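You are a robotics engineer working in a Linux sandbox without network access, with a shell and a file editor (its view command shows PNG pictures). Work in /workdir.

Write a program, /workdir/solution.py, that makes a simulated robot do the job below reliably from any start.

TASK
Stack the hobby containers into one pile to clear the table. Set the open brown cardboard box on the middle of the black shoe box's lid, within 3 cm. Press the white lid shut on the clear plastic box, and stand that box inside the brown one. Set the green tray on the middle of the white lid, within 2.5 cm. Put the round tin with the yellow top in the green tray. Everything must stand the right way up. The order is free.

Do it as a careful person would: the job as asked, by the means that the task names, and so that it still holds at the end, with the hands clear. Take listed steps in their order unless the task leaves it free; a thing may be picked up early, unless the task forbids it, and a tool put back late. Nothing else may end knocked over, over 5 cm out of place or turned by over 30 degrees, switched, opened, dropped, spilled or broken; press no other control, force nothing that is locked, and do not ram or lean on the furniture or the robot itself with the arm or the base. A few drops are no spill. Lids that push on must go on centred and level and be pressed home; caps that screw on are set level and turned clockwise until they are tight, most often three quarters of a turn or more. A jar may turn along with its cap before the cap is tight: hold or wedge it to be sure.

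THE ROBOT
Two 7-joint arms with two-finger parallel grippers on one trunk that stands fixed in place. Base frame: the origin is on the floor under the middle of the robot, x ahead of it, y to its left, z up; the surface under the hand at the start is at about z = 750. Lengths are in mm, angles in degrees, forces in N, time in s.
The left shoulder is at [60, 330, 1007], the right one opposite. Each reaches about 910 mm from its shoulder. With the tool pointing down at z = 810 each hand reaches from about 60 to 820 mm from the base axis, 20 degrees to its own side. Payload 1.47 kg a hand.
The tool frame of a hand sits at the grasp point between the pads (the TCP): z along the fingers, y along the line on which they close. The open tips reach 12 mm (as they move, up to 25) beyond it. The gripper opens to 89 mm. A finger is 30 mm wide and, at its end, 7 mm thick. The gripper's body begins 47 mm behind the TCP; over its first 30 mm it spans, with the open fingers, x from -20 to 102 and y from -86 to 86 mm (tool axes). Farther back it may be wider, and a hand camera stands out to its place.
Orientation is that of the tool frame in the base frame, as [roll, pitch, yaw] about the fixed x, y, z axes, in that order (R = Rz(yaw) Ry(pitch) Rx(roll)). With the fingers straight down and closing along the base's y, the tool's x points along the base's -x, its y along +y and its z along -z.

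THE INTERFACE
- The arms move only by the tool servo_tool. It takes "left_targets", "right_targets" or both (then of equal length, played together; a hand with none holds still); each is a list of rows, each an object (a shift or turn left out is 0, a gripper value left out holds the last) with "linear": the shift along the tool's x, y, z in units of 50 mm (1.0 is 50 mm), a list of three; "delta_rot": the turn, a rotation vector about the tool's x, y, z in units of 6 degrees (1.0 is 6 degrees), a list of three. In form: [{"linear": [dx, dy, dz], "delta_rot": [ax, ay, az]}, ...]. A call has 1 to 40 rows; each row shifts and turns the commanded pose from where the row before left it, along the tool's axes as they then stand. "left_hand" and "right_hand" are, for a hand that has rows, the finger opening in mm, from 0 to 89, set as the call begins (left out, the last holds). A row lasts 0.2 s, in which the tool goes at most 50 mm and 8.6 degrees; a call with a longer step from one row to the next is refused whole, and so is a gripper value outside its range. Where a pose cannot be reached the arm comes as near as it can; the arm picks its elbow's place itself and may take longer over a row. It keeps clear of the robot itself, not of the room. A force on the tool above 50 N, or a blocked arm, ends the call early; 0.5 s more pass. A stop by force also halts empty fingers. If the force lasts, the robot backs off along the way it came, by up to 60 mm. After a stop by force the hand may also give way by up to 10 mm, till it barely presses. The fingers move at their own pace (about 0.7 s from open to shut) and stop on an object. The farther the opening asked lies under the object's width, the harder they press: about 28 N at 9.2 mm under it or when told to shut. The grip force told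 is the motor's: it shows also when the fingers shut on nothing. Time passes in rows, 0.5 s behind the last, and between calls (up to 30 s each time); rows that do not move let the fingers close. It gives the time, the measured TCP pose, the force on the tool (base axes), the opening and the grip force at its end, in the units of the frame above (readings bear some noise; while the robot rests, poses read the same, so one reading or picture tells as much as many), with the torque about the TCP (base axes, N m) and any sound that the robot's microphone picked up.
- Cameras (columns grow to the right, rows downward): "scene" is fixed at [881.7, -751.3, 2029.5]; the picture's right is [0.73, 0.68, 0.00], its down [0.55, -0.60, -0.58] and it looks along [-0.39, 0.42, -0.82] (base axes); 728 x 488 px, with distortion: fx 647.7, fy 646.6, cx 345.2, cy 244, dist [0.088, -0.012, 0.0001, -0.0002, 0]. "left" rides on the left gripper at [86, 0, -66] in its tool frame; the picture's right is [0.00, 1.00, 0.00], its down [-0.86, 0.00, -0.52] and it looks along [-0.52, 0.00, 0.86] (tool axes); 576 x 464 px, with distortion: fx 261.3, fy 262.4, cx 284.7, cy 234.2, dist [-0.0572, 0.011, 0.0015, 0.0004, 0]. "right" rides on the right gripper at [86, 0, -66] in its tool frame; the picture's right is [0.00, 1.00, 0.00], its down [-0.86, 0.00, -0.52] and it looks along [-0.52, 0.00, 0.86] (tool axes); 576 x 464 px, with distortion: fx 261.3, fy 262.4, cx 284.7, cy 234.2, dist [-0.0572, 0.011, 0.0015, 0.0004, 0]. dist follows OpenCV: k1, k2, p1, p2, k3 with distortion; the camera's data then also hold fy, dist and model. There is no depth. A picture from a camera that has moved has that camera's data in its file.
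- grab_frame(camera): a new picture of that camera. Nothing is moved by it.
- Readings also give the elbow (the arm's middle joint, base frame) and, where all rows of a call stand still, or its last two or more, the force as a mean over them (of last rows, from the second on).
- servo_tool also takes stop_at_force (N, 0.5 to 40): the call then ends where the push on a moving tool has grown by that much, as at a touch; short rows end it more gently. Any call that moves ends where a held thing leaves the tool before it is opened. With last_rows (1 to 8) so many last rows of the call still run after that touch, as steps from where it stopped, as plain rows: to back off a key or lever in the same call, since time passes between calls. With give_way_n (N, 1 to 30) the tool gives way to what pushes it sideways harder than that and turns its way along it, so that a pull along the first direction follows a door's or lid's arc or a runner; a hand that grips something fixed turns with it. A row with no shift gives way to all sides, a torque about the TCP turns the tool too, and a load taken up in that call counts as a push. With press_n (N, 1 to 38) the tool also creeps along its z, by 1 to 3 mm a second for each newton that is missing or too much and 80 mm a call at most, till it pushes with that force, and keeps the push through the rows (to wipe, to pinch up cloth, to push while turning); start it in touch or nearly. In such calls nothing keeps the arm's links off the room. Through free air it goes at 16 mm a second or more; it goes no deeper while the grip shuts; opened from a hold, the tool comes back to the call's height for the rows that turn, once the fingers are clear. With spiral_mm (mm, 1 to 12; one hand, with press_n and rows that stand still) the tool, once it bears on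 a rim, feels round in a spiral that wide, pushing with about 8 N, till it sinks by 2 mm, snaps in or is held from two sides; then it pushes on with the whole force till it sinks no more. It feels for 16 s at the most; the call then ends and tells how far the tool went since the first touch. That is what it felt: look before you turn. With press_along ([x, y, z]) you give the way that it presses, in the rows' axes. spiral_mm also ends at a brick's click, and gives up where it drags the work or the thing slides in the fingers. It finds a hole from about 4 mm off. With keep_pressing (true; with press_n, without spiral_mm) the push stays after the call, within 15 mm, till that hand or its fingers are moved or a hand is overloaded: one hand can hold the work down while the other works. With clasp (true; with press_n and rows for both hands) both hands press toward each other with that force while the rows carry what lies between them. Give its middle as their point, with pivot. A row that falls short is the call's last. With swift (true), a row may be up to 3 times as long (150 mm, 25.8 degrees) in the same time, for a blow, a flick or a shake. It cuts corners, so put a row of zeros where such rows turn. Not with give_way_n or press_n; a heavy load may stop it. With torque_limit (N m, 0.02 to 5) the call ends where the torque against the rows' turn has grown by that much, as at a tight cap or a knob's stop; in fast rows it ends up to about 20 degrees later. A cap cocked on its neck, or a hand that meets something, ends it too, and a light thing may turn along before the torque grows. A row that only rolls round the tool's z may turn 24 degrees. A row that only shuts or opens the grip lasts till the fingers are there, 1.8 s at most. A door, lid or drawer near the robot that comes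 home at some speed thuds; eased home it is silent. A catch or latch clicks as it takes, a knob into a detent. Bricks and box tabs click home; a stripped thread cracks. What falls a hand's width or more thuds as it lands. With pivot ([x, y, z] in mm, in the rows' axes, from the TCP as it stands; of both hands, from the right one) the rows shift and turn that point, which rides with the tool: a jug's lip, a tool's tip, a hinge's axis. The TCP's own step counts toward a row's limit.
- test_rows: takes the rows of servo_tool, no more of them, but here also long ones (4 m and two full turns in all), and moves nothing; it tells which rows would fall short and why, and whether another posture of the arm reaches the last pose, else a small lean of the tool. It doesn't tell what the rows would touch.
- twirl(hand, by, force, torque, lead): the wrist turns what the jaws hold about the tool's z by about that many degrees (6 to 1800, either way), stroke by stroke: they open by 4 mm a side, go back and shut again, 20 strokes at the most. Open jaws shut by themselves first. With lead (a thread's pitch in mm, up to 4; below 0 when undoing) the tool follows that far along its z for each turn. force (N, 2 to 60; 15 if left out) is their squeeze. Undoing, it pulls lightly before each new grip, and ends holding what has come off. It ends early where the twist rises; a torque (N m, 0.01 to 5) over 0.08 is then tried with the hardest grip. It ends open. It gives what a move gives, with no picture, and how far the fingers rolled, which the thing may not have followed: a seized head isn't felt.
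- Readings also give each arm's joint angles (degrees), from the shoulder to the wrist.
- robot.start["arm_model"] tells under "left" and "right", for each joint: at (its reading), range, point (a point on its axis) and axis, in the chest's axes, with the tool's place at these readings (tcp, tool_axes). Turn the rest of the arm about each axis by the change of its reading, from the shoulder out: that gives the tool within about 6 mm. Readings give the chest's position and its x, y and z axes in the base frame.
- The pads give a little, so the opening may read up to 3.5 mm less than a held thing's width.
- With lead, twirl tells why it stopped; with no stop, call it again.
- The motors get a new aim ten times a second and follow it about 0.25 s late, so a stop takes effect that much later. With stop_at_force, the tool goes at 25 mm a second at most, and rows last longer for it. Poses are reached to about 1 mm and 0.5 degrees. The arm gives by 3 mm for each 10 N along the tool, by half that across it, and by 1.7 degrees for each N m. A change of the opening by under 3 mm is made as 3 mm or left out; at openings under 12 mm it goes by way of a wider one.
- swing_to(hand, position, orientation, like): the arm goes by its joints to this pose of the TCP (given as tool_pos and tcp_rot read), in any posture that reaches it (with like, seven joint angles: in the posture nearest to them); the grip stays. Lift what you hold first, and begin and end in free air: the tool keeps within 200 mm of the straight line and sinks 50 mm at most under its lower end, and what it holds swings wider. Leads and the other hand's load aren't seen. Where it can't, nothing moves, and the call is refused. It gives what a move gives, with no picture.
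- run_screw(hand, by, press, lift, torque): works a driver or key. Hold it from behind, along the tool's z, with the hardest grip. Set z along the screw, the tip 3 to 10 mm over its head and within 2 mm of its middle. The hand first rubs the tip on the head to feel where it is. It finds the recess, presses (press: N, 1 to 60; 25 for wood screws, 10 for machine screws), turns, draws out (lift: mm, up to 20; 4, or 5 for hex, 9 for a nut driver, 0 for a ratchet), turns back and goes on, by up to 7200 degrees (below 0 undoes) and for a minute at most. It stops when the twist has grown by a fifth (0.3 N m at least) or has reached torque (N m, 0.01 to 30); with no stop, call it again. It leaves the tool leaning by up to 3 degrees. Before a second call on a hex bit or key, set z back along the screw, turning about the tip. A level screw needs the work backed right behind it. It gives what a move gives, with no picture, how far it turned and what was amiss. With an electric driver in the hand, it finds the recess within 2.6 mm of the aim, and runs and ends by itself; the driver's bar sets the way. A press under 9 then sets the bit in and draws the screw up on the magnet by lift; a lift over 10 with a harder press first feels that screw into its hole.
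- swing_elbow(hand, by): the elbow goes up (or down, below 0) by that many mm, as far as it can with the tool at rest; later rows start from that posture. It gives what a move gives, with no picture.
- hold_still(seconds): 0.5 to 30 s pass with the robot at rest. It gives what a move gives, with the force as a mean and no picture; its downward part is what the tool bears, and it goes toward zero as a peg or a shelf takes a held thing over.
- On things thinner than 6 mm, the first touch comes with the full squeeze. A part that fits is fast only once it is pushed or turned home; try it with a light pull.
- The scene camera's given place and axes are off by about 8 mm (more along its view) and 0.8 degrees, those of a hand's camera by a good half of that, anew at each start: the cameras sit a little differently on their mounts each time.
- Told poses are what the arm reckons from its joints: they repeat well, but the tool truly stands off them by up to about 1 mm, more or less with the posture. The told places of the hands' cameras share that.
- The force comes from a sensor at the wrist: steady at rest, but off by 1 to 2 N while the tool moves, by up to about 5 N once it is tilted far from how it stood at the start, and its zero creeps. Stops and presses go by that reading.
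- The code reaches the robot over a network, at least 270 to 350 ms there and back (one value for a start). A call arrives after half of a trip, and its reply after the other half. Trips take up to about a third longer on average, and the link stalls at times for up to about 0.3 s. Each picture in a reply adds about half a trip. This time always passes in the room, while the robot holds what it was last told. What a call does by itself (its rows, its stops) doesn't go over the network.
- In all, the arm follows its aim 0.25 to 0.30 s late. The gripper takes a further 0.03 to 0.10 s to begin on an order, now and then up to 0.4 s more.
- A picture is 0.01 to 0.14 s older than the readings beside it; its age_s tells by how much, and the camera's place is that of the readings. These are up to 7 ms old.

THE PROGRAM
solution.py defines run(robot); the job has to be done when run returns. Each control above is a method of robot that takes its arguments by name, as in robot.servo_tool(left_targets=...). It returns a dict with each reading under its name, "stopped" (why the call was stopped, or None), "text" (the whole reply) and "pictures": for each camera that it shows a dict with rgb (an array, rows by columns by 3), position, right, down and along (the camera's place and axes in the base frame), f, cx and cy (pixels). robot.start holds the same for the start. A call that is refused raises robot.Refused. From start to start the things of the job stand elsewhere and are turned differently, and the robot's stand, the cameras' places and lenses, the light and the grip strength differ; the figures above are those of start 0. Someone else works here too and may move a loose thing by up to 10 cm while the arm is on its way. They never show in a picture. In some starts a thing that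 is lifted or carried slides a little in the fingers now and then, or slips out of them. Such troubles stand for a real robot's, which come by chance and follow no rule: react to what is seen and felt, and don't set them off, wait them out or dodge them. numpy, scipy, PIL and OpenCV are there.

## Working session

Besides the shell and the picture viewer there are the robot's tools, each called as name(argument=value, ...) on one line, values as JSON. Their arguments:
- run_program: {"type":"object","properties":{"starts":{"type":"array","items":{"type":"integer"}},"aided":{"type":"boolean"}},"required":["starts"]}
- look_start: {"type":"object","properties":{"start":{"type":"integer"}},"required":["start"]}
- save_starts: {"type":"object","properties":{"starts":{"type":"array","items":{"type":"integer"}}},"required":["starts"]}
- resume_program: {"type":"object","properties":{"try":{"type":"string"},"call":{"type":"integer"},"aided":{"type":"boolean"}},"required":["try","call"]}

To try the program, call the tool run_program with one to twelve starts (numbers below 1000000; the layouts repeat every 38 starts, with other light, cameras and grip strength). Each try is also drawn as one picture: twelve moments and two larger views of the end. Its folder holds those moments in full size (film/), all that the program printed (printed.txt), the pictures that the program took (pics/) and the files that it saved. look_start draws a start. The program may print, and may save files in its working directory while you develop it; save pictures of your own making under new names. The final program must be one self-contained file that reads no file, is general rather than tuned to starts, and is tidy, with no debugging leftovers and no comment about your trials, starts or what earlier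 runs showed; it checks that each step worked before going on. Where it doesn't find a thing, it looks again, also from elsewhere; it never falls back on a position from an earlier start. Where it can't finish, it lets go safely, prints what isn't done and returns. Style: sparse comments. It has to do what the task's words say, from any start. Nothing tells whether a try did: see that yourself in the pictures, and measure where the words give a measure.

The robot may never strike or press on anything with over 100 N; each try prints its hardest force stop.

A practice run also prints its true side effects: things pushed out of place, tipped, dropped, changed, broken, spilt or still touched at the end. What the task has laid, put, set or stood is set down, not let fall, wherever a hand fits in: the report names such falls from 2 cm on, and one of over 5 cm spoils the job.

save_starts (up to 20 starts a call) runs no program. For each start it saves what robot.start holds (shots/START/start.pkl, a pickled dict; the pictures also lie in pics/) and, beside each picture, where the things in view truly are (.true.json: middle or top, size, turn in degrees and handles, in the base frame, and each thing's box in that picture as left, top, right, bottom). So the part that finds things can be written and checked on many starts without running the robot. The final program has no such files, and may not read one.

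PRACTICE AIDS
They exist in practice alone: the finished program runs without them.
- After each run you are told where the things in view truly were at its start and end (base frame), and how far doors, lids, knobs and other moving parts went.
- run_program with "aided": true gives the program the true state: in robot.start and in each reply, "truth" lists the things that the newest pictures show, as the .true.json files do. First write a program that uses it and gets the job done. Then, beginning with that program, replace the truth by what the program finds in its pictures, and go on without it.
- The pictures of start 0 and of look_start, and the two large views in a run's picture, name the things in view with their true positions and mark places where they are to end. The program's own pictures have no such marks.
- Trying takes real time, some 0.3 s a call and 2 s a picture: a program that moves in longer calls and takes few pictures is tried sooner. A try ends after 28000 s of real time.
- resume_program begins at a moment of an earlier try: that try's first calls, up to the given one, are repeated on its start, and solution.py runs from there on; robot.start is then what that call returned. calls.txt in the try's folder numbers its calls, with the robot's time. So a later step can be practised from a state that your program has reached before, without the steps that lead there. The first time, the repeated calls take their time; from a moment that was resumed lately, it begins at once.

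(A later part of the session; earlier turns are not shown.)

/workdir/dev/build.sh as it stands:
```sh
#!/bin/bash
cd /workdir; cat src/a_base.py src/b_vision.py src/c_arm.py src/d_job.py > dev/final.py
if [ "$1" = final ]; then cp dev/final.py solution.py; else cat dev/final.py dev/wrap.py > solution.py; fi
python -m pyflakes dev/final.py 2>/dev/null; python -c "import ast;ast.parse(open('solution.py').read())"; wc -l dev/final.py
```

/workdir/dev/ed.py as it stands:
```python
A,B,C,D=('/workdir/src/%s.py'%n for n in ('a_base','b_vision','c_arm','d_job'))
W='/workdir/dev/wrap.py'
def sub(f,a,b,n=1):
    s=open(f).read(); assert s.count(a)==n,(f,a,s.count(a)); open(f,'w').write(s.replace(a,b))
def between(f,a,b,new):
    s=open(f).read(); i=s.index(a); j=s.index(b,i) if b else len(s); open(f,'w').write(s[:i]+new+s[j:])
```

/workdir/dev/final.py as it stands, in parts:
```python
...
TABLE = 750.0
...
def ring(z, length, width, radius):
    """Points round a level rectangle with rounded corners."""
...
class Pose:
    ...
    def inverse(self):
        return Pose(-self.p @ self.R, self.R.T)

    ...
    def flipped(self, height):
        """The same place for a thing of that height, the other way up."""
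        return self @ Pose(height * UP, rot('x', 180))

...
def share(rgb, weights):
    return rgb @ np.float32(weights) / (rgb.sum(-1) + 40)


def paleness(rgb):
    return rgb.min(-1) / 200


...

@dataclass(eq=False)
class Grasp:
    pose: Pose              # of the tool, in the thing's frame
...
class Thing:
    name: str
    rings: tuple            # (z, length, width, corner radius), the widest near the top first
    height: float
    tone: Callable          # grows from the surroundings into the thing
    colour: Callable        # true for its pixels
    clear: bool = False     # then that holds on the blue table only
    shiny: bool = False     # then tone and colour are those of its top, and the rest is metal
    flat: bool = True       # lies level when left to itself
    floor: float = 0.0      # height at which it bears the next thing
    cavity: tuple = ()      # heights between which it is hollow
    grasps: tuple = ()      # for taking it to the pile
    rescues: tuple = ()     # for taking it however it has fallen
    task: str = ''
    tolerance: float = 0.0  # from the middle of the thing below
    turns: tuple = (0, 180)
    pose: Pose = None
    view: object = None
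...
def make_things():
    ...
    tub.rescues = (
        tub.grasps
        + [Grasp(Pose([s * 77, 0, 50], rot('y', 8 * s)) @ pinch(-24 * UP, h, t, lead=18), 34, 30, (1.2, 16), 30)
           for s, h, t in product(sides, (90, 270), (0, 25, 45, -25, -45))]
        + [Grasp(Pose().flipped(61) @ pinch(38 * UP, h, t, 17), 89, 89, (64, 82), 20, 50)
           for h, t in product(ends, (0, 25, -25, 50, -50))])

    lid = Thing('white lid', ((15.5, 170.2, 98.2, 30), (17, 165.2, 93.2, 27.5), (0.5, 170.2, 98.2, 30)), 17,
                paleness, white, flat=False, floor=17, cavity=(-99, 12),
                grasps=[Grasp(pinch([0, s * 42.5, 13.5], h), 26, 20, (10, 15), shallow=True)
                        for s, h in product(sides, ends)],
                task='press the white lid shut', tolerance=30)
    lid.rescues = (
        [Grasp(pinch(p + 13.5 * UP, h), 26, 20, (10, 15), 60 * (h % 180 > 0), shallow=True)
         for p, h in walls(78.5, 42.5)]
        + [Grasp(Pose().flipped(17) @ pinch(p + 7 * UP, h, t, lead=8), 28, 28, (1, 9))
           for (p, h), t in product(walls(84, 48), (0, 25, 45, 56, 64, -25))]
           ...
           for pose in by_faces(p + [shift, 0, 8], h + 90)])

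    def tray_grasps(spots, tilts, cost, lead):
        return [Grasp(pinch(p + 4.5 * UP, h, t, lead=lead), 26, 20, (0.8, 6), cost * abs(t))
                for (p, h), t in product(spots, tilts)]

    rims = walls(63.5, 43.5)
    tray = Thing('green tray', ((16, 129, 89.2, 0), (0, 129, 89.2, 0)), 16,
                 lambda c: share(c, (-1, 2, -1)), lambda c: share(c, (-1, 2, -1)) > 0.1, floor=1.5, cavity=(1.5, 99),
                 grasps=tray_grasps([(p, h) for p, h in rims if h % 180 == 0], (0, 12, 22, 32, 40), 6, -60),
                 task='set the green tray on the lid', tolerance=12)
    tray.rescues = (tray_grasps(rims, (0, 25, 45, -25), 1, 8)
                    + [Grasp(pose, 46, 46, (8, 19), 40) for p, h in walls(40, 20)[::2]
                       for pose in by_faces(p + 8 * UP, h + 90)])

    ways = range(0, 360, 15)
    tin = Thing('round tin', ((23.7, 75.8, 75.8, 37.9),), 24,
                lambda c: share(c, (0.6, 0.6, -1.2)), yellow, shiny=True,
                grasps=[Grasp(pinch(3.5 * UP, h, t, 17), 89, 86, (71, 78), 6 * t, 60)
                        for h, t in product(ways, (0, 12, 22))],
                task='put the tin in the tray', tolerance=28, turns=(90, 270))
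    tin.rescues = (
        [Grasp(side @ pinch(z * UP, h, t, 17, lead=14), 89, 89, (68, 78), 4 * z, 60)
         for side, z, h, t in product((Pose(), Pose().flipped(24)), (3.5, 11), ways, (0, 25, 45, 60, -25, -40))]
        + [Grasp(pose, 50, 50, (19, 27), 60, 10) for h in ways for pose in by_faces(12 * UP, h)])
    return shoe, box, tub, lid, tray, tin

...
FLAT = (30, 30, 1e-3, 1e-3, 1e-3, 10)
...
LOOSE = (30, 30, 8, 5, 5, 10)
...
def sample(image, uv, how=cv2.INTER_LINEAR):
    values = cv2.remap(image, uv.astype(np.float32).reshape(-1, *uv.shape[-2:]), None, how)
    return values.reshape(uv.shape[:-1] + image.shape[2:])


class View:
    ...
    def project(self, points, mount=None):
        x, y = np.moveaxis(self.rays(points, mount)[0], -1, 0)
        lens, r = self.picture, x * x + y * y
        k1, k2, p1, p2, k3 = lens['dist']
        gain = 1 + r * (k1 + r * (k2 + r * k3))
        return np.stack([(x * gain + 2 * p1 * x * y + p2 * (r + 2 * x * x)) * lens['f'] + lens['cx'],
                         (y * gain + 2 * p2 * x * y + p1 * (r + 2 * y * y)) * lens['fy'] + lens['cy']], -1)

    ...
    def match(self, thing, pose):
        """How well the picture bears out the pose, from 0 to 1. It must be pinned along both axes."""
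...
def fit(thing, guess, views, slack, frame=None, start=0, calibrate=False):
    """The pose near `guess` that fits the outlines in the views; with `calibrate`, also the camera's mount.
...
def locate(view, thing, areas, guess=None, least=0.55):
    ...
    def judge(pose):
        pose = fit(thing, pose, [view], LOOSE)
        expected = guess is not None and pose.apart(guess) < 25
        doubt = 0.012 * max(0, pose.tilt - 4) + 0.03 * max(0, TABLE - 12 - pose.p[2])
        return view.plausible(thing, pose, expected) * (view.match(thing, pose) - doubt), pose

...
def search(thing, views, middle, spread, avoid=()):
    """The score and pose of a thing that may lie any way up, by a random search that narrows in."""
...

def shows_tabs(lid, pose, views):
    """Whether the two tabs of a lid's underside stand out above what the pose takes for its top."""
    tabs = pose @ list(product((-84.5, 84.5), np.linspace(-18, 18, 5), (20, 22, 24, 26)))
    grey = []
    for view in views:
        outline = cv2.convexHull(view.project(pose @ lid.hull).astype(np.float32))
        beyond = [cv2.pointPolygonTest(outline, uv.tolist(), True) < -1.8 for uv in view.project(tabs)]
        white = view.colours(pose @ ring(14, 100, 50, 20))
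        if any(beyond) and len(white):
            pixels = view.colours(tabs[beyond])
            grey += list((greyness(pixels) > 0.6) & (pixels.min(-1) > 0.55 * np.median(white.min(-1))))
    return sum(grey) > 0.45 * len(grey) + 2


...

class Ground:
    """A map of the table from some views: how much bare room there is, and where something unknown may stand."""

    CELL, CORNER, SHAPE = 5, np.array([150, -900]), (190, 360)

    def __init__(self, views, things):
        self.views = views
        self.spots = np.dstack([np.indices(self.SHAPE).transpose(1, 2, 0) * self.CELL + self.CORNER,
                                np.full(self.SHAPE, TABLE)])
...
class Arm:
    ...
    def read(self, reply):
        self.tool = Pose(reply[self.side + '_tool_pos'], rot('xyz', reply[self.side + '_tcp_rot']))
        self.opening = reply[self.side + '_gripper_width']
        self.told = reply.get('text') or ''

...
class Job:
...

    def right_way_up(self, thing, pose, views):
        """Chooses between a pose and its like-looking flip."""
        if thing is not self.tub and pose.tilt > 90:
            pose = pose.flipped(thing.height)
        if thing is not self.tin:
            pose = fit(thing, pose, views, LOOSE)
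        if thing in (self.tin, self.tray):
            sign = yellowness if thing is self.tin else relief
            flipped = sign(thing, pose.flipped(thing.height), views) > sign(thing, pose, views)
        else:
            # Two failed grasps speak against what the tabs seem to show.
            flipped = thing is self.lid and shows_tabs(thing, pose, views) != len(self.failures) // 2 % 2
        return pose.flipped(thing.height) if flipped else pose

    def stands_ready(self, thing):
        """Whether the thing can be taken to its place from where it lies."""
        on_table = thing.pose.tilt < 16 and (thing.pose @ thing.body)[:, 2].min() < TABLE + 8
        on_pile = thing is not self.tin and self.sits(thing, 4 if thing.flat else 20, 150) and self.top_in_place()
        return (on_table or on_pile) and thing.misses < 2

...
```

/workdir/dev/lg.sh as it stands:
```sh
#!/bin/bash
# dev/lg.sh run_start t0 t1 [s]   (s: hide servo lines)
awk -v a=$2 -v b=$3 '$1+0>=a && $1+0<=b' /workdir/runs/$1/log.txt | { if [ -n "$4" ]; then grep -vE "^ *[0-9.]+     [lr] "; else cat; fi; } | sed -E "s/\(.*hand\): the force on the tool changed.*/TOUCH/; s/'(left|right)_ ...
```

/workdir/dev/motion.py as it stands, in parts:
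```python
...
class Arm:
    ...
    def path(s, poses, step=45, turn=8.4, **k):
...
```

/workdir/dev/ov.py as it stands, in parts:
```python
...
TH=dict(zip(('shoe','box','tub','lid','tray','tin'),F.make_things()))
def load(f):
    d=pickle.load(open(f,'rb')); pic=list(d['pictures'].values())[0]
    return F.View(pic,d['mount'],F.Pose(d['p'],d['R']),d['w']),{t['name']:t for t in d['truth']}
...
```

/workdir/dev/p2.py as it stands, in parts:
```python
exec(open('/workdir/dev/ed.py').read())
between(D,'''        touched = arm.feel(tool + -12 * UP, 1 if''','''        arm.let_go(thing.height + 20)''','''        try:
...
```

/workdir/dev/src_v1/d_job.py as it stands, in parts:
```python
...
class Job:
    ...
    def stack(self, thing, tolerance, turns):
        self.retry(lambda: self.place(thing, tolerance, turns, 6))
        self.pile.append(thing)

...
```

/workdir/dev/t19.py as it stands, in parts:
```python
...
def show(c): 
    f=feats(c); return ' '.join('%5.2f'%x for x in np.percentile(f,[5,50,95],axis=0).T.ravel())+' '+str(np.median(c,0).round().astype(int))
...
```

```bash
cd /workdir && dev/lg.sh 072_start216 520 740 | head -100
```

```text
 525.9 l 19 [339.7, 449.6, 1099.8] [-179.9, 0.0, -0.1] F [-0.4, -0.3, 0.0] w 30.0 
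 530.1 r 13 [500.4, 32.0, 1109.2] [180.0, 0.0, 39.1] F [0.1, -0.4, 0.3] w 19.9 
 530.1 SEE 75 inspect white lid 0.80 [475.1, 25.3, 900.9] y172.3 t6.1 ERR [-19.9, -9.3, -24.6] 1.3 (true t16)
 530.1 PLAN white lid left [0.0, 42.5, 38.0] head -7.8 tilt 0.0
 535.0 r 13 [342.0, -450.9, 1099.4] [180.0, 0.0, 0.5] F [0.1, -0.3, 0.5] w 19.9 
 538.3 l 11 {h: 26.0} [500.9, 57.5, 1107.0] [-178.0, 5.6, -7.4] F [-0.5, -0.2, 0.0] w 25.9 
 538.3 SEE 76 confirm white lid 0.74 [476.2, 34.1, 916.1] y172.9 t5.8 ERR [-21.2, -1.0, -9.5] 1.9 (true t16)
 541.7 l 6 [478.7, 71.1, 977.7] [-174.6, -1.6, -7.2] F [-0.5, -0.3, 0.0] w 25.9 
 541.7 SEE 77 confirm white lid 0.81 [496.1, 32.3, 920.4] y-8.5 t12.3 ERR [0.4, 0.1, -5.3] 0.5 (true t16)
 541.7 SAY Trying again: the white lid has been moved.
 545.1 l 6 [476.0, 63.9, 1052.9] [-174.6, -1.6, -7.2] F [-0.7, 0.0, -0.3] w 25.9 
 545.1 LETGO
 548.1 l 11 [340.3, 450.3, 1100.1] [-179.9, -0.1, 0.1] F [-0.7, -0.3, -0.1] w 25.9 
 551.8 r 13 [502.5, 33.0, 1104.4] [179.7, 0.1, 39.1] F [0.2, -0.4, 0.6] w 19.9 
 551.8 SEE 78 inspect white lid 0.79 [474.7, 25.1, 901.1] y172.4 t6.5 ERR [-20.3, -9.8, -24.4] 1.4 (true t16)
 551.8 PLAN white lid left [0.0, 42.5, 38.0] head -7.7 tilt 0.0
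 556.8 r 13 [340.9, -451.0, 1098.0] [-179.6, 0.1, 0.2] F [0.2, -0.4, 0.7] w 19.9 
 560.0 l 11 {h: 26.0} [498.2, 52.9, 1107.2] [-177.1, 5.7, -7.6] F [-0.6, -0.3, 0.0] w 25.9 
 560.0 SEE 79 confirm white lid 0.71 [476.6, 34.7, 916.8] y172.1 t5.8 ERR [-21.0, -0.3, -8.7] 1.1 (true t16)
 563.2 l 6 [479.7, 71.8, 979.0] [-174.5, -1.7, -7.9] F [-0.4, -0.2, 0.0] w 25.9 
 563.2 SEE 80 confirm white lid 0.88 [495.9, 33.1, 924.8] y-9.1 t15.9 ERR [0.2, 0.2, -1.0] -0.1 (true t16)
 563.2 SAY Trying again: the white lid has been moved.
 566.6 l 7 [475.5, 65.2, 1053.3] [-174.5, -1.7, -8.0] F [-0.5, -0.3, -0.1] w 25.9 
 566.6 LETGO
 569.8 l 11 [340.5, 449.9, 1099.0] [-179.9, -0.2, -0.2] F [-0.8, -0.1, -0.3] w 25.9 
 573.5 r 13 [501.0, 33.4, 1106.7] [180.0, 0.3, 39.7] F [0.2, -0.6, 1.0] w 19.9 
 573.5 SEE 81 inspect white lid 0.79 [475.5, 24.7, 901.1] y172.3 t7.3 ERR [-19.2, -10.1, -24.5] 1.3 (true t16)
 573.5 PLAN white lid left [0.0, 42.5, 38.0] head -7.9 tilt 0.0
 578.5 r 13 [337.2, -450.5, 1099.3] [-179.9, -0.3, -0.4] F [0.3, -0.2, 0.7] w 19.9 
 581.8 l 11 {h: 26.0} [505.0, 52.8, 1107.8] [-177.1, 6.6, -7.7] F [-0.6, -0.3, 0.0] w 25.9 
 581.8 SEE 82 confirm white lid 0.73 [476.5, 34.8, 917.4] y172.2 t6.0 ERR [-21.1, -0.3, -8.2] 1.2 (true t16)
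 585.0 l 6 [479.0, 71.4, 979.6] [-174.2, -1.8, -7.9] F [-0.6, -0.1, 0.1] w 25.9 
 585.0 SEE 83 confirm white lid 0.77 [496.3, 31.8, 916.6] y-9.0 t11.3 ERR [0.8, 0.3, -9.0] -0.0 (true t16)
 585.0 SAY Trying again: the white lid has been moved.
 588.3 l 6 [476.3, 64.1, 1053.9] [-174.2, -1.8, -7.9] F [-0.5, -0.2, -0.2] w 25.9 
 588.3 LETGO
 591.5 l 11 [338.6, 450.4, 1100.6] [-180.0, 0.0, 0.1] F [-0.6, -0.3, 0.1] w 25.9 
 595.2 r 13 [499.3, 34.1, 1100.4] [-179.9, 0.0, 39.6] F [0.3, -0.4, 1.1] w 19.9 
 595.2 SEE 84 inspect white lid 0.73 [429.1, 22.1, 833.1] y172.7 t5.0 ERR [-64.9, -19.2, -92.4] 1.7 (true t16)
 598.3 r 5 [431.8, 24.2, 1016.2] [179.9, 0.1, 43.6] F [0.2, -0.5, 0.6] w 19.9 
 598.3 SEE 85 inspect white lid 0.81 [470.3, 53.2, 951.2] y-179.1 t7.6 ERR [-30.2, 16.6, 25.7] 9.9 (true t16)
 601.4 r 5 [471.9, 54.3, 1135.6] [179.8, -0.1, 43.1] F [0.3, -0.6, 1.0] w 19.9 
 601.4 SEE 86 inspect white lid 0.79 [478.1, 19.2, 892.2] y172.9 t6.7 ERR [-16.0, -15.1, -33.4] 1.9 (true t16)
 601.4 PLAN white lid left [0.0, 42.5, 38.0] head -7.2 tilt 0.0
 606.9 r 13 [340.0, -449.7, 1100.2] [-179.9, 0.4, 0.2] F [0.4, -0.5, 0.6] w 19.9 
 610.1 l 11 {h: 26.0} [502.2, 44.4, 1098.4] [-176.4, 5.5, -6.9] F [-0.8, -0.3, 0.1] w 25.9 
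 610.1 SEE 87 confirm white lid 0.93 [495.8, 32.8, 924.2] y171.4 t16.1 ERR [0.0, -0.2, -1.6] 0.4 (true t16)
 610.1 SAY Trying again: the white lid has been moved.
 614.3 l 11 [340.3, 450.6, 1101.1] [-179.6, 0.0, -0.1] F [-0.7, -0.4, 0.2] w 25.9 
 618.7 r 13 [500.3, 32.0, 1108.7] [179.6, -0.2, 39.4] F [0.1, -0.5, 0.6] w 19.9 
 618.7 SEE 88 inspect white lid 0.78 [475.3, 25.1, 900.7] y172.2 t6.6 ERR [-19.6, -9.6, -24.8] 1.2 (true t16)
 618.7 PLAN white lid left [0.0, 42.5, 38.0] head -7.9 tilt 0.0
 624.2 r 13 [341.5, -449.0, 1098.9] [-179.9, 0.4, 0.0] F [0.2, -0.4, 0.7] w 19.9 
 627.4 l 11 {h: 26.0} [502.0, 55.7, 1108.2] [-178.0, 6.2, -7.7] F [-1.0, -0.3, 0.4] w 25.9 
 627.4 SEE 89 confirm white lid 0.76 [476.5, 34.4, 916.6] y172.4 t5.9 ERR [-21.0, -0.7, -9.0] 1.4 (true t16)
 630.8 l 6 [480.2, 71.6, 978.6] [-174.2, -1.5, -7.5] F [-0.6, -0.7, 0.1] w 25.9 
 630.8 SEE 90 confirm white lid 0.82 [495.9, 32.8, 924.2] y-9.1 t15.3 ERR [0.2, 0.0, -1.6] -0.1 (true t16)
 630.8 SAY Trying again: the white lid has been moved.
 634.1 l 6 [477.0, 64.2, 1053.7] [-174.3, -1.5, -7.6] F [-0.8, -0.4, 0.1] w 25.9 
 634.1 LETGO
 637.2 l 11 [341.0, 450.1, 1101.3] [-179.9, 0.0, 0.0] F [-0.6, -0.4, 0.3] w 25.9 
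 640.9 r 13 [499.7, 32.7, 1108.6] [179.8, -0.2, 39.4] F [0.3, -0.4, 0.2] w 19.9 
 640.9 SEE 91 inspect white lid 0.80 [475.4, 24.8, 900.5] y172.4 t6.4 ERR [-19.4, -9.8, -25.1] 1.4 (true t16)
 640.9 PLAN white lid left [0.0, 42.5, 38.0] head -7.7 tilt 0.0
 645.7 r 13 [340.7, -450.6, 1100.5] [180.0, 0.0, 0.1] F [0.3, -0.3, 0.7] w 19.9 
 648.9 l 11 {h: 26.0} [500.5, 55.4, 1104.4] [-177.8, 5.9, -7.6] F [-1.1, 0.0, 0.3] w 25.9 
 648.9 SEE 92 confirm white lid 0.74 [476.8, 34.3, 916.4] y172.5 t5.9 ERR [-20.6, -0.7, -9.1] 1.5 (true t16)
 652.2 l 6 [479.6, 70.9, 979.2] [-174.2, -1.1, -7.4] F [-1.0, -0.4, 0.0] w 25.9 
 652.2 SEE 93 confirm white lid 0.83 [495.9, 32.7, 924.1] y-9.0 t15.2 ERR [0.3, -0.1, -1.7] -0.0 (true t16)
 652.2 SAY Trying again: the white lid has been moved.
 655.6 l 7 [478.2, 63.5, 1053.6] [-174.2, -1.1, -7.4] F [-1.0, -0.2, 0.0] w 25.9 
 655.6 LETGO
 658.9 l 11 [340.5, 451.8, 1100.5] [-180.0, 0.0, -0.3] F [-0.7, -0.4, 0.2] w 25.9 
 663.1 r 13 [499.0, 32.1, 1107.3] [-179.8, 0.0, 39.7] F [0.3, -0.4, 0.6] w 19.9 
 663.1 SEE 94 inspect white lid 0.77 [475.4, 25.0, 900.7] y172.4 t6.5 ERR [-19.4, -9.6, -24.9] 1.4 (true t16)
 663.1 PLAN white lid left [0.0, 42.5, 38.0] head -7.7 tilt 0.0
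 668.5 r 13 [339.9, -448.9, 1101.0] [-179.9, -0.1, 0.0] F [0.2, -0.6, 0.6] w 19.9 
 671.8 l 11 {h: 26.0} [503.0, 56.8, 1105.3] [-178.1, 6.2, -7.5] F [-0.6, -0.4, 0.6] w 25.9 
 671.8 SEE 95 confirm white lid 0.74 [476.1, 34.0, 916.4] y172.8 t6.0 ERR [-21.3, -1.1, -9.1] 1.8 (true t16)
 675.0 l 6 [479.7, 70.3, 977.9] [-174.1, -1.1, -7.1] F [-0.7, -0.3, 0.2] w 25.9 
 675.0 SEE 96 confirm white lid 0.88 [496.8, 32.6, 925.1] y-8.8 t16.1 ERR [0.1, -0.3, -0.7] -0.8 (true t16)
 675.0 SAY Trying again: the white lid has been moved.
 678.1 l 6 [476.5, 63.3, 1052.8] [-174.2, -1.1, -7.1] F [-0.4, -0.1, 0.1] w 25.9 
 678.1 LETGO
 681.2 l 11 [341.2, 450.2, 1100.1] [179.9, -0.3, -0.2] F [-0.3, -0.5, 0.4] w 25.9 
 685.5 r 13 [500.5, 32.2, 1106.3] [179.9, 0.4, 39.1] F [0.4, -0.6, 0.6] w 19.9 
 685.5 SEE 97 inspect white lid 0.80 [476.0, 24.7, 900.5] y172.6 t6.6 ERR [-20.0, -9.6, -25.1] 0.6 (true t16)
 685.5 PLAN white lid left [0.0, 42.5, 38.0] head -7.6 tilt 0.0
 691.0 r 13 [342.9, -450.5, 1099.3] [-179.9, -0.2, 0.4] F [0.3, -0.6, 0.4] w 19.9 
 692.3 r 2 {'saf': 12} [340.2, -449.5, 1100.0] [-179.9, -0.2, -0.1] F [0.3, -0.4, 0.4] w 19.9 
 695.5 l 11 {h: 26.0} [503.5, 56.2, 1104.2] [-178.1, 6.4, -7.3] F [-0.6, 0.0, 0.3] w 25.9 
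 695.5 SEE 98 confirm white lid 0.76 [477.1, 34.2, 916.5] y172.9 t6.0 ERR [-21.3, -0.6, -9.1] 0.9 (true t16)
 698.7 l 6 [479.6, 71.2, 977.8] [-174.0, -1.3, -7.0] F [-0.5, -0.2, 0.1] w 25.9 
 698.7 SEE 99 confirm white lid 0.68 [477.5, 33.9, 921.2] y-7.2 t9.3 ERR [-19.5, -0.7, -4.4] 0.8 (true t16)
 701.3 l 3 [490.0, 70.6, 976.5] [-174.9, 7.7, -7.3] F [-0.7, -0.2, 0.4] w 25.9 
 702.6 l 2 {'saf': 3} [489.1, 70.7, 972.7] [-174.9, 7.6, -7.3] F [0.0, 0.2, 1.3] w 25.9 
 704.0 l 9 {'saf': 2} [489.0, 70.5, 972.7] [-174.9, 7.7, -7.3] F [-0.5, 0.1, 1.2] w 25.9 row 3 TOUCH
 706.5 l 4 {'press_n': 3, h: 0.0} [489.2, 70.0, 973.1] [-175.0, 7.7, -7.4] F [-0.65, 0.22, 3.1] w 12.0 
 706.5 TRACK 100 take white lid 0.62 [476.4, 32.3, 925.0] y-7.1 t7.6 ERR [-21.9, -0.4, -1.6] 0.9 (true t12)
 708.8 l 4 [488.7, 70.2, 983.6] [-174.9, 7.7, -7.3] F [-0.3, -0.1, 0.0] w 12.0 
```

```bash
cd /workdir && cat > dev/t23.py <<'EOF'
import sys,pickle; sys.path.insert(0,'/workdir/dev')
from ov import *
from final import *
lid=TH['lid']
C=pickle.load(open('/tmp/lidcases.pkl','rb'))
out=[]
for name,fs,p,t,err,true in C:
    L=[load(f) for f in fs]; views=[v for v,_ in L]; tr=L[-1][1]['lid']
    c=np.array(tr['centre'],float)
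    if np.linalg.norm(err)>20: continue
    s,pose=search(lid,views,c,8)
    if pose.tilt>90: pose=pose.flipped(17)
    pose=fit(lid,pose,views,LOOSE)
    out.append((name,fs,pose.p,pose.R,true,c))
    print(name,fs[0][-20:-14],true,round(s,2),pose.p.round(1),round(pose.tilt,1),flush=True)
pickle.dump(out,open('/tmp/lidposes.pkl','wb'))
EOF
timeout 570 python dev/t23.py | tail -5
```

```text
072_214 4/s145 176 0.85 [178.7 243.9 757.1] 12.3
072_214 4/s156 176 0.84 [164.8 234.6 756.4] 12.3
072_214 4/s173 176 0.85 [159.2 231.9 756.2] 12.4
072_216 6/s072 16 0.95 [495.9  33.1 925.3] 16.4
072_217 7/s034 3 1.0 [ 471.9 -198.2  755.2] 3.6
```

```bash
cd /workdir && cat > dev/t24.py <<'EOF'
import sys,pickle; sys.path.insert(0,'/workdir/dev')
from ov import *
from final import *
lid=TH['lid']
C=pickle.load(open('/tmp/lidposes.pkl','rb'))
ins=np.arange(0,26,2.)
def prof(pose,views):
    lines=pose@np.stack([ring(17,170-2*i,98-2*i,max(30-i,2)) for i in ins],1)
    P=[]
    for v in views:
        if (pose.inverse()@v.told.p)[2]>50:
            uv=v.project(lines); g=sample(v.rgb,uv)[sample(v.free,uv,cv2.INTER_NEAREST).all(1)].min(-1)
            P+=list(g/g[:,-3:].mean(1,keepdims=True))
    return np.median(P,0) if P else ins*0
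rows=[]
for name,fs,p,R,true,c in C:
    views=[load(f)[0] for f in fs]; pose=Pose(p,R)
    rows.append((true,name,pose.tilt,prof(pose,views),shows_tabs(lid,pose,views),max(v.rgb.min(-1).max() for v in views)))
for r in sorted(rows,key=lambda r:r[0]): print('%3d %-8s t%3.0f'%r[:3],' '.join('%3.0f'%(100*x) for x in r[3]),int(r[4]))
EOF
python dev/t24.py
```

```text
  3 032_2    t  4  54  94 101 102 102 102 100  99  97  97  98 100 101 0
  3 033_4    t  4  48  94 104 105 105 104 100  98  95  95  97 100 102 0
  3 033_6    t  3  58  96 104 104 104 103 101  99  98  97  98 100 102 0
  3 033_7    t  3  58 105 108 107 106 105 101  98  95  95  97 100 102 0
  3 039_26   t  4  55 102 109 107 106 104 102 100  98  96  97 100 103 0
  3 039_26   t  3  52  98 109 105 106 104 101  99  97  96  97 100 103 0
  3 039_36   t  4  53  95 103 103 103 102 101  99  97  97  98 100 102 0
  3 040_107  t  3  53  89 101 102 103 103 101  99  97  97  98 100 102 0
  3 040_107  t  4  57  93 103 104 104 103 102 100  99  98  99 100 101 0
  3 040_107  t  4  56  96 106 106 106 105 102  99  96  96  97 100 102 0
  3 040_108  t  3  53  91 100 102 103 103 101  99  98  97  98 100 101 0
  3 041_0    t  4  52  95 103 103 103 103 101  99  97  96  98 100 102 0
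  3 041_107  t  3  48  98 106 107 106 103 100  97  95  95  98 100 102 0
  3 041_17   t  4  48  95 102 102 103 103 100  98  95  96  98 100 102 0
  3 041_17   t  4  46  94 101 102 103 102 100  98  95  95  98 100 102 0
  3 041_17   t  4  44  93 102 103 102 101  99  96  95  95  98 100 102 0
  3 041_17   t  4  44  92 100 102 103 102 100  98  95  95  98 100 102 0
  3 041_17   t  3  47  95 105 105 105 105 101  98  96  95  97 100 103 0
  3 041_17   t  3  53  98 106 104 104 103 101  99  97  96  98 100 102 0
  3 041_22   t  4  52  93 103 104 104 104 102  99  97  96  98 100 102 0
  3 041_22   t  3  50  93 103 104 103 103 101  99  97  96  98 100 102 0
  3 041_22   t  3  58  99 110 109 106 104 102 100  98  97  98 100 102 0
  3 041_22   t  3  55  97 107 106 106 103 101  98  95  95  97 100 103 0
  3 041_3    t  4  48  94 100 101 102 102 100  99  98  97  98 100 101 0
  3 041_3    t  4  48  93 105 106 106 105 102  99  96  96  98 100 102 0
  3 041_3    t  3  53  97 109 107 106 104 102  99  95  94  97 100 103 0
  3 041_3    t  3  52  96 105 106 106 104 101  98  95  95  97 100 102 0
  3 041_3    t  3  51  95 106 107 107 105 102  98  96  95  97 100 103 0
  3 041_3    t  4  47  93 105 106 106 105 103 101  98  97  98 100 102 0
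  3 041_3    t  3  49  94 105 105 106 104 102  99  97  95  98 100 102 0
  3 041_36   t  4  54  95 103 103 103 102 101  99  97  97  98 100 101 0
  3 041_36   t  4  53  94 101 102 102 102 101  99  97  97  99 100 101 0
  3 041_36   t  3  58 104 110 109 108 106 102  99  96  95  98 100 102 0
  3 066_206  t  4  48  90 107 108 107 104 102 100  98  97  98 100 102 0
  3 066_207  t  3  54 100 106 105 104 104 101  97  95  95  97 100 103 0
  3 066_211  t  3  50  96 107 108 107 105 103  99  97  96  98 100 102 0
  3 072_214  t  3  50  93 101 103 104 103 100  98  97  97  98 100 102 0
  3 072_217  t  4  49  92 101 102 103 102 100  98  97  96  98 100 102 0
  4 039_26   t  4  60 112 118 114 112 109 105 102  99  97  98 100 101 0
  4 041_22   t  4  60  86  96 100 105 103  98  94  91  91  95 100 105 0
  5 039_26   t  4  59 113 118 114 111 110 105 101  99  97  98 100 101 0
  8 039_26   t  7  61 116 123 115 112 109 106 104 101  99  99 100 101 0
  9 041_22   t  8  60 101 112 111 109 106 104 102  99  97  98 100 103 0
  9 041_22   t  9  58 100 113 112 109 106 104 101  98  97  97 100 103 0
  9 041_22   t  9  57 101 112 111 108 105 104 101  98  97  98 100 103 0
 11 039_26   t 10  59 122 124 117 114 111 108 105 102 100 100 100 101 0
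 12 066_211  t 12  52 111 115 112 110 110 107 104 100  99  99 100 101 0
 12 066_211  t 12  55 111 116 111 110 109 107 103 100  98  99 100 101 0
 12 067_211  t 12  55 109 115 111 110 109 107 104 100  98  99 100 101 0
 13 041_3    t 13  54  97 106 106 105 102  99  96  93  93  96 100 104 0
 15 041_107  t 15  58  99 107 106 106 105 103 100  97  97  98 100 102 0
 16 039_26   t 17  57 101 108 108 107 105 104 101  97  97  98 100 102 0
 16 041_107  t 17  53  97 106 106 107 106 103 100  98  97  98 100 102 0
 16 041_107  t 16  53  96 105 106 105 106 103 100  97  97  98 100 102 0
 16 041_3    t 17  56  99 109 108 106 104  99  96  94  93  95 100 105 0
 16 041_3    t 17  56 100 110 109 107 104 100  96  94  94  95 100 104 0
 16 072_216  t 16  60 100 110 109 108 106 103 100  97  96  97 100 103 0
 17 066_206  t 17  61  96 106 109 107 106 105 102  98  96  97 100 103 0
 17 068_206  t 17  62  95 107 109 108 106 105 102  98  97  97 100 103 0
 47 041_3    t 48  63 114 120 114 109 103 103 103 102 101 100 100 101 0
 47 041_3    t 48  61 109 116 110 107 104 104 104 103 101 100 100 100 0
 51 041_3    t 52  58 105 117 112 107 105 103 102 101 100 100 100 100 0
 60 040_107  t 60  53  90 104 105 105 104 102 101 101 100 100 100 100 0
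 64 040_107  t 64  58  80 101 103 103 103 102 101 101 100 100 100 100 0
170 032_2    t 10  54  88  89  80  80  84  87  92  95  98 100 100 100 1
174 041_17   t  6  55  88  82  77  75  79  84  93  97  99  99 100 100 1
175 072_214  t 13  61  83  96  96  95  95  94  96  97  98  99 100 101 0
175 072_214  t 13  64  87  95  95  94  94  93  94  96  97  99 100 101 0
175 072_214  t 13  70  89  95  95  95  94  95  95  97  98  99 100 101 0
176 072_214  t 12  68  91  96  96  95  94  95  96  97  98  99 100 101 0
176 072_214  t 12  75  90  97  96  97  96  96  97  98  98  99 100 101 0
176 072_214  t 12  77  91  97  96  98  96  95  95  96  98  99 100 101 0
179 033_6    t  2  53  86  87  81  79  81  86  91  95  98  99 100 101 1
179 041_17   t  2  64  98  90  81  79  80  86  92  96  98  99 100 101 1
180 033_4    t  1  49  88  87  79  79  81  86  92  96  98  99 100 101 1
180 033_7    t  0  61  94  87  83  82  84  87  91  94  96  98 100 102 1
180 041_17   t  1  48  84  80  76  75  77  84  92  96  99 100 100 100 1
180 041_17   t  1  47  91  89  83  85  85  89  92  94  96  98 100 102 1
180 041_17   t  1  47  89  84  78  80  84  88  94  97  99 100 100 100 1
180 041_17   t  1  65 100  90  84  78  78  81  86  90  94  97 100 103 1
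180 041_17   t  1  52  88  86  81  82  86  90  94  97  98  99 100 101 1
180 041_17   t  0  51  84  84  81  84  87  91  95  96  98  99 100 101 1
180 041_36   t  0  54  88  85  81  79  78  83  88  93  96  98 100 102 1
180 066_207  t  0  52  91  85  77  78  82  87  90  93  96  98 100 102 1
180 072_214  t  6  54  82  93  90  88  87  88  91  94  96  98 100 102 0
180 072_214  t  3  54  87  93  88  87  86  89  92  95  96  98 100 102 0
180 072_214  t  6  50  82  93  90  88  87  89  91  94  96  98 100 102 0
180 072_214  t  5  52  82  94  90  87  87  89  92  94  96  98 100 102 0
180 072_214  t  1  51  86  93  85  85  85  87  90  93  96  98 100 102 0
180 072_214  t  1  51  87  93  87  86  84  86  90  93  96  98 100 102 0
180 072_214  t  6  52  86  91  88  88  87  86  89  92  96  98 100 102 0
```

```bash
cd /workdir && cat > /tmp/ed3.py <<'EOF'
exec(open('/workdir/dev/ed.py').read())
s=open(B).read()
a=s.index('def shows_tabs('); b=s.index('class Ground:')
new='''def face_lines(thing, pose, views, insets):
    """Rows of pixels that run inward from the edge of the face that the pose takes for the thing's top."""
    corner = max(25, thing.rings[0][3])
    lines = pose @ np.stack([ring(thing.height, *2 * (thing.half - i), corner - i) for i in insets], 1)
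    rows = []
    for view in views:
        if (pose.inverse() @ view.told.p)[2] > 50:
            uv = view.project(lines)
            rows += list(sample(view.rgb, uv)[sample(view.free, uv, cv2.INTER_NEAREST).all(1)])
    return np.array(rows).reshape(-1, len(insets), 3)


def tin_top(rows):
    """The tin's top is yellow, its underside is metal."""
    return np.median(share(rows[:, 3:], (0.6, 0.6, -1.2))) - 0.13


def tray_top(rows):
    """The tray's open side shows shaded walls, its underside is plain."""
    return np.median(np.ptp(rows[..., 1], axis=1) / rows[..., 1].mean(1)) - 0.12


def lid_top(rows):
    """The lid's top is lighter at its raised rim than farther in, its underside is darker there."""
    light = rows.min(-1) + 1
    return np.median(light[:, :4].mean(1) / light[:, -3:].mean(1)) - 1.005


def shows_top(thing, pose, views):
    """Above zero if the face that the pose takes for the top looks like it, below if it looks like the underside."""
    rows = face_lines(thing, pose, views, np.linspace(5, 21, 9))
    return thing.top(rows) if len(rows) else 0.0


'''
open('/tmp/new_b.txt','w').write(new)
EOF
python /tmp/ed3.py; grep -n "yellowness\|relief\|shows_tabs" src/*.py dev/wrap.py; cat dev/t17.py | head -50
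```

```text
src/b_vision.py:301:def shows_tabs(lid, pose, views):
src/b_vision.py:315:def yellowness(tin, pose, views):
src/b_vision.py:322:def relief(tray, pose, views):
src/d_job.py:385:            sign = yellowness if thing is self.tin else relief
src/d_job.py:389:            flipped = thing is self.lid and shows_tabs(thing, pose, views) != len(self.failures) // 2 % 2
import re,glob,collections
out=collections.defaultdict(list)
for f in sorted(glob.glob('runs/*/log.txt')):
    L=open(f).read().split('\n')
    for i,l in enumerate(L):
        m=re.search(r'SAY Trying again: the (.*) (slipped out|was DROPPED)',l)
        if not m: continue
        for k in L[i:i+80]:
            s=re.search(r'SURVEY (.*) misses \d+ (\[.*?\]) y\S+ t(\S+) .*true t(\d+)',k)
            if s and s[1]==m[1]:
                p=eval(s[2]); out[m[1],m[2][:3]].append((int(s[4]),round(p[2]),f[5:-8])); break
for k,v in out.items():
    print(k,len(v),'upright table',sum(t<10 and z<775 for t,z,_ in v),'upright high',sum(t<10 and z>=775 for t,z,_ in v),'other',[(t,z) for t,z,_ in v if t>=10])
```

```bash
cd /workdir && cat > /tmp/ed4.py <<'EOF'
exec(open('/workdir/dev/ed.py').read())
s=open(B).read()
a=s.index('def shows_tabs('); b=s.index('class Ground:')
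new='''def shows_top(thing, pose, views):
    """Above zero if the face that the pose takes for the top looks like it, below if it looks like the underside."""
    corner = max(25, thing.rings[0][3])
    lines = pose @ np.stack([ring(thing.height, *2 * (thing.half - i), corner - i) for i in range(5, 22, 2)], 1)
    rows = []
    for view in views:
        if (pose.inverse() @ view.told.p)[2] > 50:
            uv = view.project(lines)
            rows += list(sample(view.rgb, uv)[sample(view.free, uv, cv2.INTER_NEAREST).all(1)])
    return np.median(thing.topness(np.array(rows) + 1)) if rows else 0.0


'''
open(B,'w').write(s[:a]+new+s[b:])
sub(A,'''@dataclass(eq=False)
class Grasp:''','''def yellow_face(rows):
    return share(rows[:, 3:], (0.6, 0.6, -1.2)) - 0.13


def shaded_walls(rows):
    return np.ptp(rows[..., 1], axis=1) / rows[..., 1].mean(1) - 0.12


def light_rim(rows):
    return paleness(rows[:, :4]).mean(1) / paleness(rows[:, -3:]).mean(1) - 0.99


@dataclass(eq=False)
class Grasp:''')
sub(A,'''    clear: bool = False     # then that holds on the blue table only
    shiny: bool = False     # then tone and colour are those of its top, and the rest is metal
''','''    clear: bool = False     # then that holds on the blue table only
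    shiny: bool = False     # then tone and colour are those of its top, and the rest is metal
    topness: Callable = None  # tells top from underside, by rows of pixels that run inward from the edge
''')
sub(A,'''                paleness, white, flat=False, floor=17,''','''                paleness, white, topness=light_rim, flat=False, floor=17,''')
sub(A,'''lambda c: share(c, (-1, 2, -1)) > 0.1, floor=1.5, cavity=(1.5, 99),
''','''lambda c: share(c, (-1, 2, -1)) > 0.1,
                 topness=shaded_walls, floor=1.5, cavity=(1.5, 99),
''')
sub(A,'''yellow, shiny=True,
''','''yellow, shiny=True, topness=yellow_face,
''')
s=open(D).read()
a=s.index('    def right_way_up('); b=s.index('    def stands_ready(')
new='''    def right_way_up(self, thing, pose, views):
        """Chooses between a pose and its like-looking flip, and levels what lies flat on the table."""
        if thing is not self.tub and pose.tilt > 90:
            pose = pose.flipped(thing.height)
        if thing is not self.tin:
            pose = fit(thing, pose, views, LOOSE)
        flipped = thing.topness and shows_top(thing, pose.flipped(thing.height), views) > shows_top(thing, pose, views)
        if thing is self.lid:
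            # Three failed grasps speak against what the pictures seem to show.
            flipped = flipped != len(self.failures) // 3 % 2
        if flipped and thing is self.lid and pose.tilt < 15 and pose.p[2] < TABLE + 12:
            level = fit(thing, pose.level(TABLE + 2), views, FLAT)
            pose = max(level, pose, key=lambda p: sum(view.match(thing, p) for view in views) + 0.4 * (p is level))
        return pose.flipped(thing.height) if flipped else pose

'''
open(D,'w').write(s[:a]+new+s[b:])
sub(B,'''        doubt = 0.012 * max(0, pose.tilt - 4) + 0.03 * max(0, TABLE - 12 - pose.p[2])
''','''        doubt = 0.012 * max(0, pose.tilt - max(4, expected and guess.tilt)) + 0.03 * max(0, TABLE - 12 - pose.p[2])
''')
EOF
python /tmp/ed4.py && dev/build.sh && cat > dev/t25.py <<'EOF'
import sys,pickle; sys.path.insert(0,'/workdir/dev')
from ov import *
from final import *
lid=TH['lid']
C=pickle.load(open('/tmp/lidposes.pkl','rb'))
class J: pass
j=J(); j.lid=lid; j.tub=TH['tub']; j.tin=TH['tin']; j.failures=[]
for name,fs,p,R,true,c in sorted(C,key=lambda c:c[4]):
    views=[load(f)[0] for f in fs]; pose=Pose(p,R)
    r=Job.right_way_up(j,lid,pose,views)
    if true>30 or (r.tilt>90):
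        level=fit(lid,pose.level(752),views,FLAT)
        print(name,true,'%.3f'%shows_top(lid,pose,views),'t%.0f'%pose.tilt,'-> t%.0f'%r.tilt,(r@[0,0,8.5]-c).round(1),'match %.2f level %.2f'%tuple(sum(v.match(lid,q) for v in views) for q in (pose,level)))
EOF
python dev/t25.py
```

```text
1468 dev/final.py
041_3 47 0.125 t48 -> t48 [-1.2 -1.5  0. ] match 2.89 level 0.00
041_3 47 0.098 t48 -> t48 [-1.2 -1.5 -0.3] match 2.87 level 0.31
041_3 51 0.107 t52 -> t52 [-0.4 -1.1  0.9] match 2.87 level 0.00
040_107 60 0.044 t60 -> t60 [-0.2 -1.1  1.2] match 2.74 level 0.00
040_107 64 0.033 t64 -> t64 [-0.4 -0.5  0.7] match 2.76 level 0.00
032_2 170 -0.150 t10 -> t169 [0.2 0.3 2.2] match 2.61 level 0.79
041_17 174 -0.193 t6 -> t174 [0.1 0.3 2.5] match 0.91 level 1.05
072_214 175 -0.020 t13 -> t167 [ 0.1 -0.9 11.2] match 2.46 level 1.88
072_214 175 -0.020 t13 -> t167 [-0.6 -1.1 10.9] match 2.49 level 1.90
072_214 175 -0.022 t13 -> t167 [-0.1 -0.6  9.7] match 2.56 level 1.38
072_214 176 -0.016 t12 -> t168 [ 0.5 -0.7 10.4] match 2.49 level 1.83
072_214 176 -0.015 t12 -> t168 [-0.2 -1.  10.7] match 2.40 level 1.22
072_214 176 -0.013 t12 -> t168 [ 0.2 -1.6 10.5] match 2.56 level 1.20
033_6 179 -0.148 t2 -> t178 [-0.5  0.9  3.6] match 2.65 level 1.76
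041_17 179 -0.151 t2 -> t178 [0.6 1.  2.9] match 2.52 level 1.71
033_4 180 -0.164 t1 -> t180 [-0.5 -0.5  2.5] match 2.64 level 2.61
033_7 180 -0.117 t0 -> t180 [0.9 0.5 3.4] match 2.42 level 1.69
041_17 180 -0.201 t1 -> t180 [0.5 0.2 2.5] match 2.62 level 2.62
041_17 180 -0.108 t1 -> t180 [-0.   0.3  2.5] match 2.60 level 2.59
041_17 180 -0.154 t1 -> t180 [ 0.1 -0.   2.5] match 1.79 level 2.45
041_17 180 -0.124 t1 -> t180 [0.8 1.5 1.5] match 1.71 level 1.71
041_17 180 -0.132 t1 -> t180 [0.7 1.1 2.5] match 2.62 level 2.56
041_17 180 -0.135 t0 -> t180 [1.1 1.6 2.5] match 2.55 level 2.55
041_36 180 -0.136 t0 -> t180 [ 0.  -0.3  2.5] match 2.61 level 2.61
066_207 180 -0.169 t0 -> t180 [-0.7 -0.2  2.5] match 1.81 level 1.78
072_214 180 -0.065 t6 -> t180 [-0.9 -1.3  2.5] match 2.39 level 2.59
072_214 180 -0.079 t3 -> t180 [ 0.  -0.2  2.5] match 2.61 level 2.63
072_214 180 -0.070 t6 -> t174 [-0.5 -0.1  6.3] match 2.37 level 1.79
072_214 180 -0.068 t5 -> t174 [-0.5 -0.1  6.3] match 2.38 level 1.75
072_214 180 -0.106 t1 -> t180 [ 0.7 -1.2  2.5] match 2.51 level 2.38
072_214 180 -0.099 t1 -> t180 [ 0.2 -1.2  2.5] match 2.47 level 2.41
072_214 180 -0.083 t6 -> t180 [-0.  -1.2  2.5] match 2.37 level 2.38
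```

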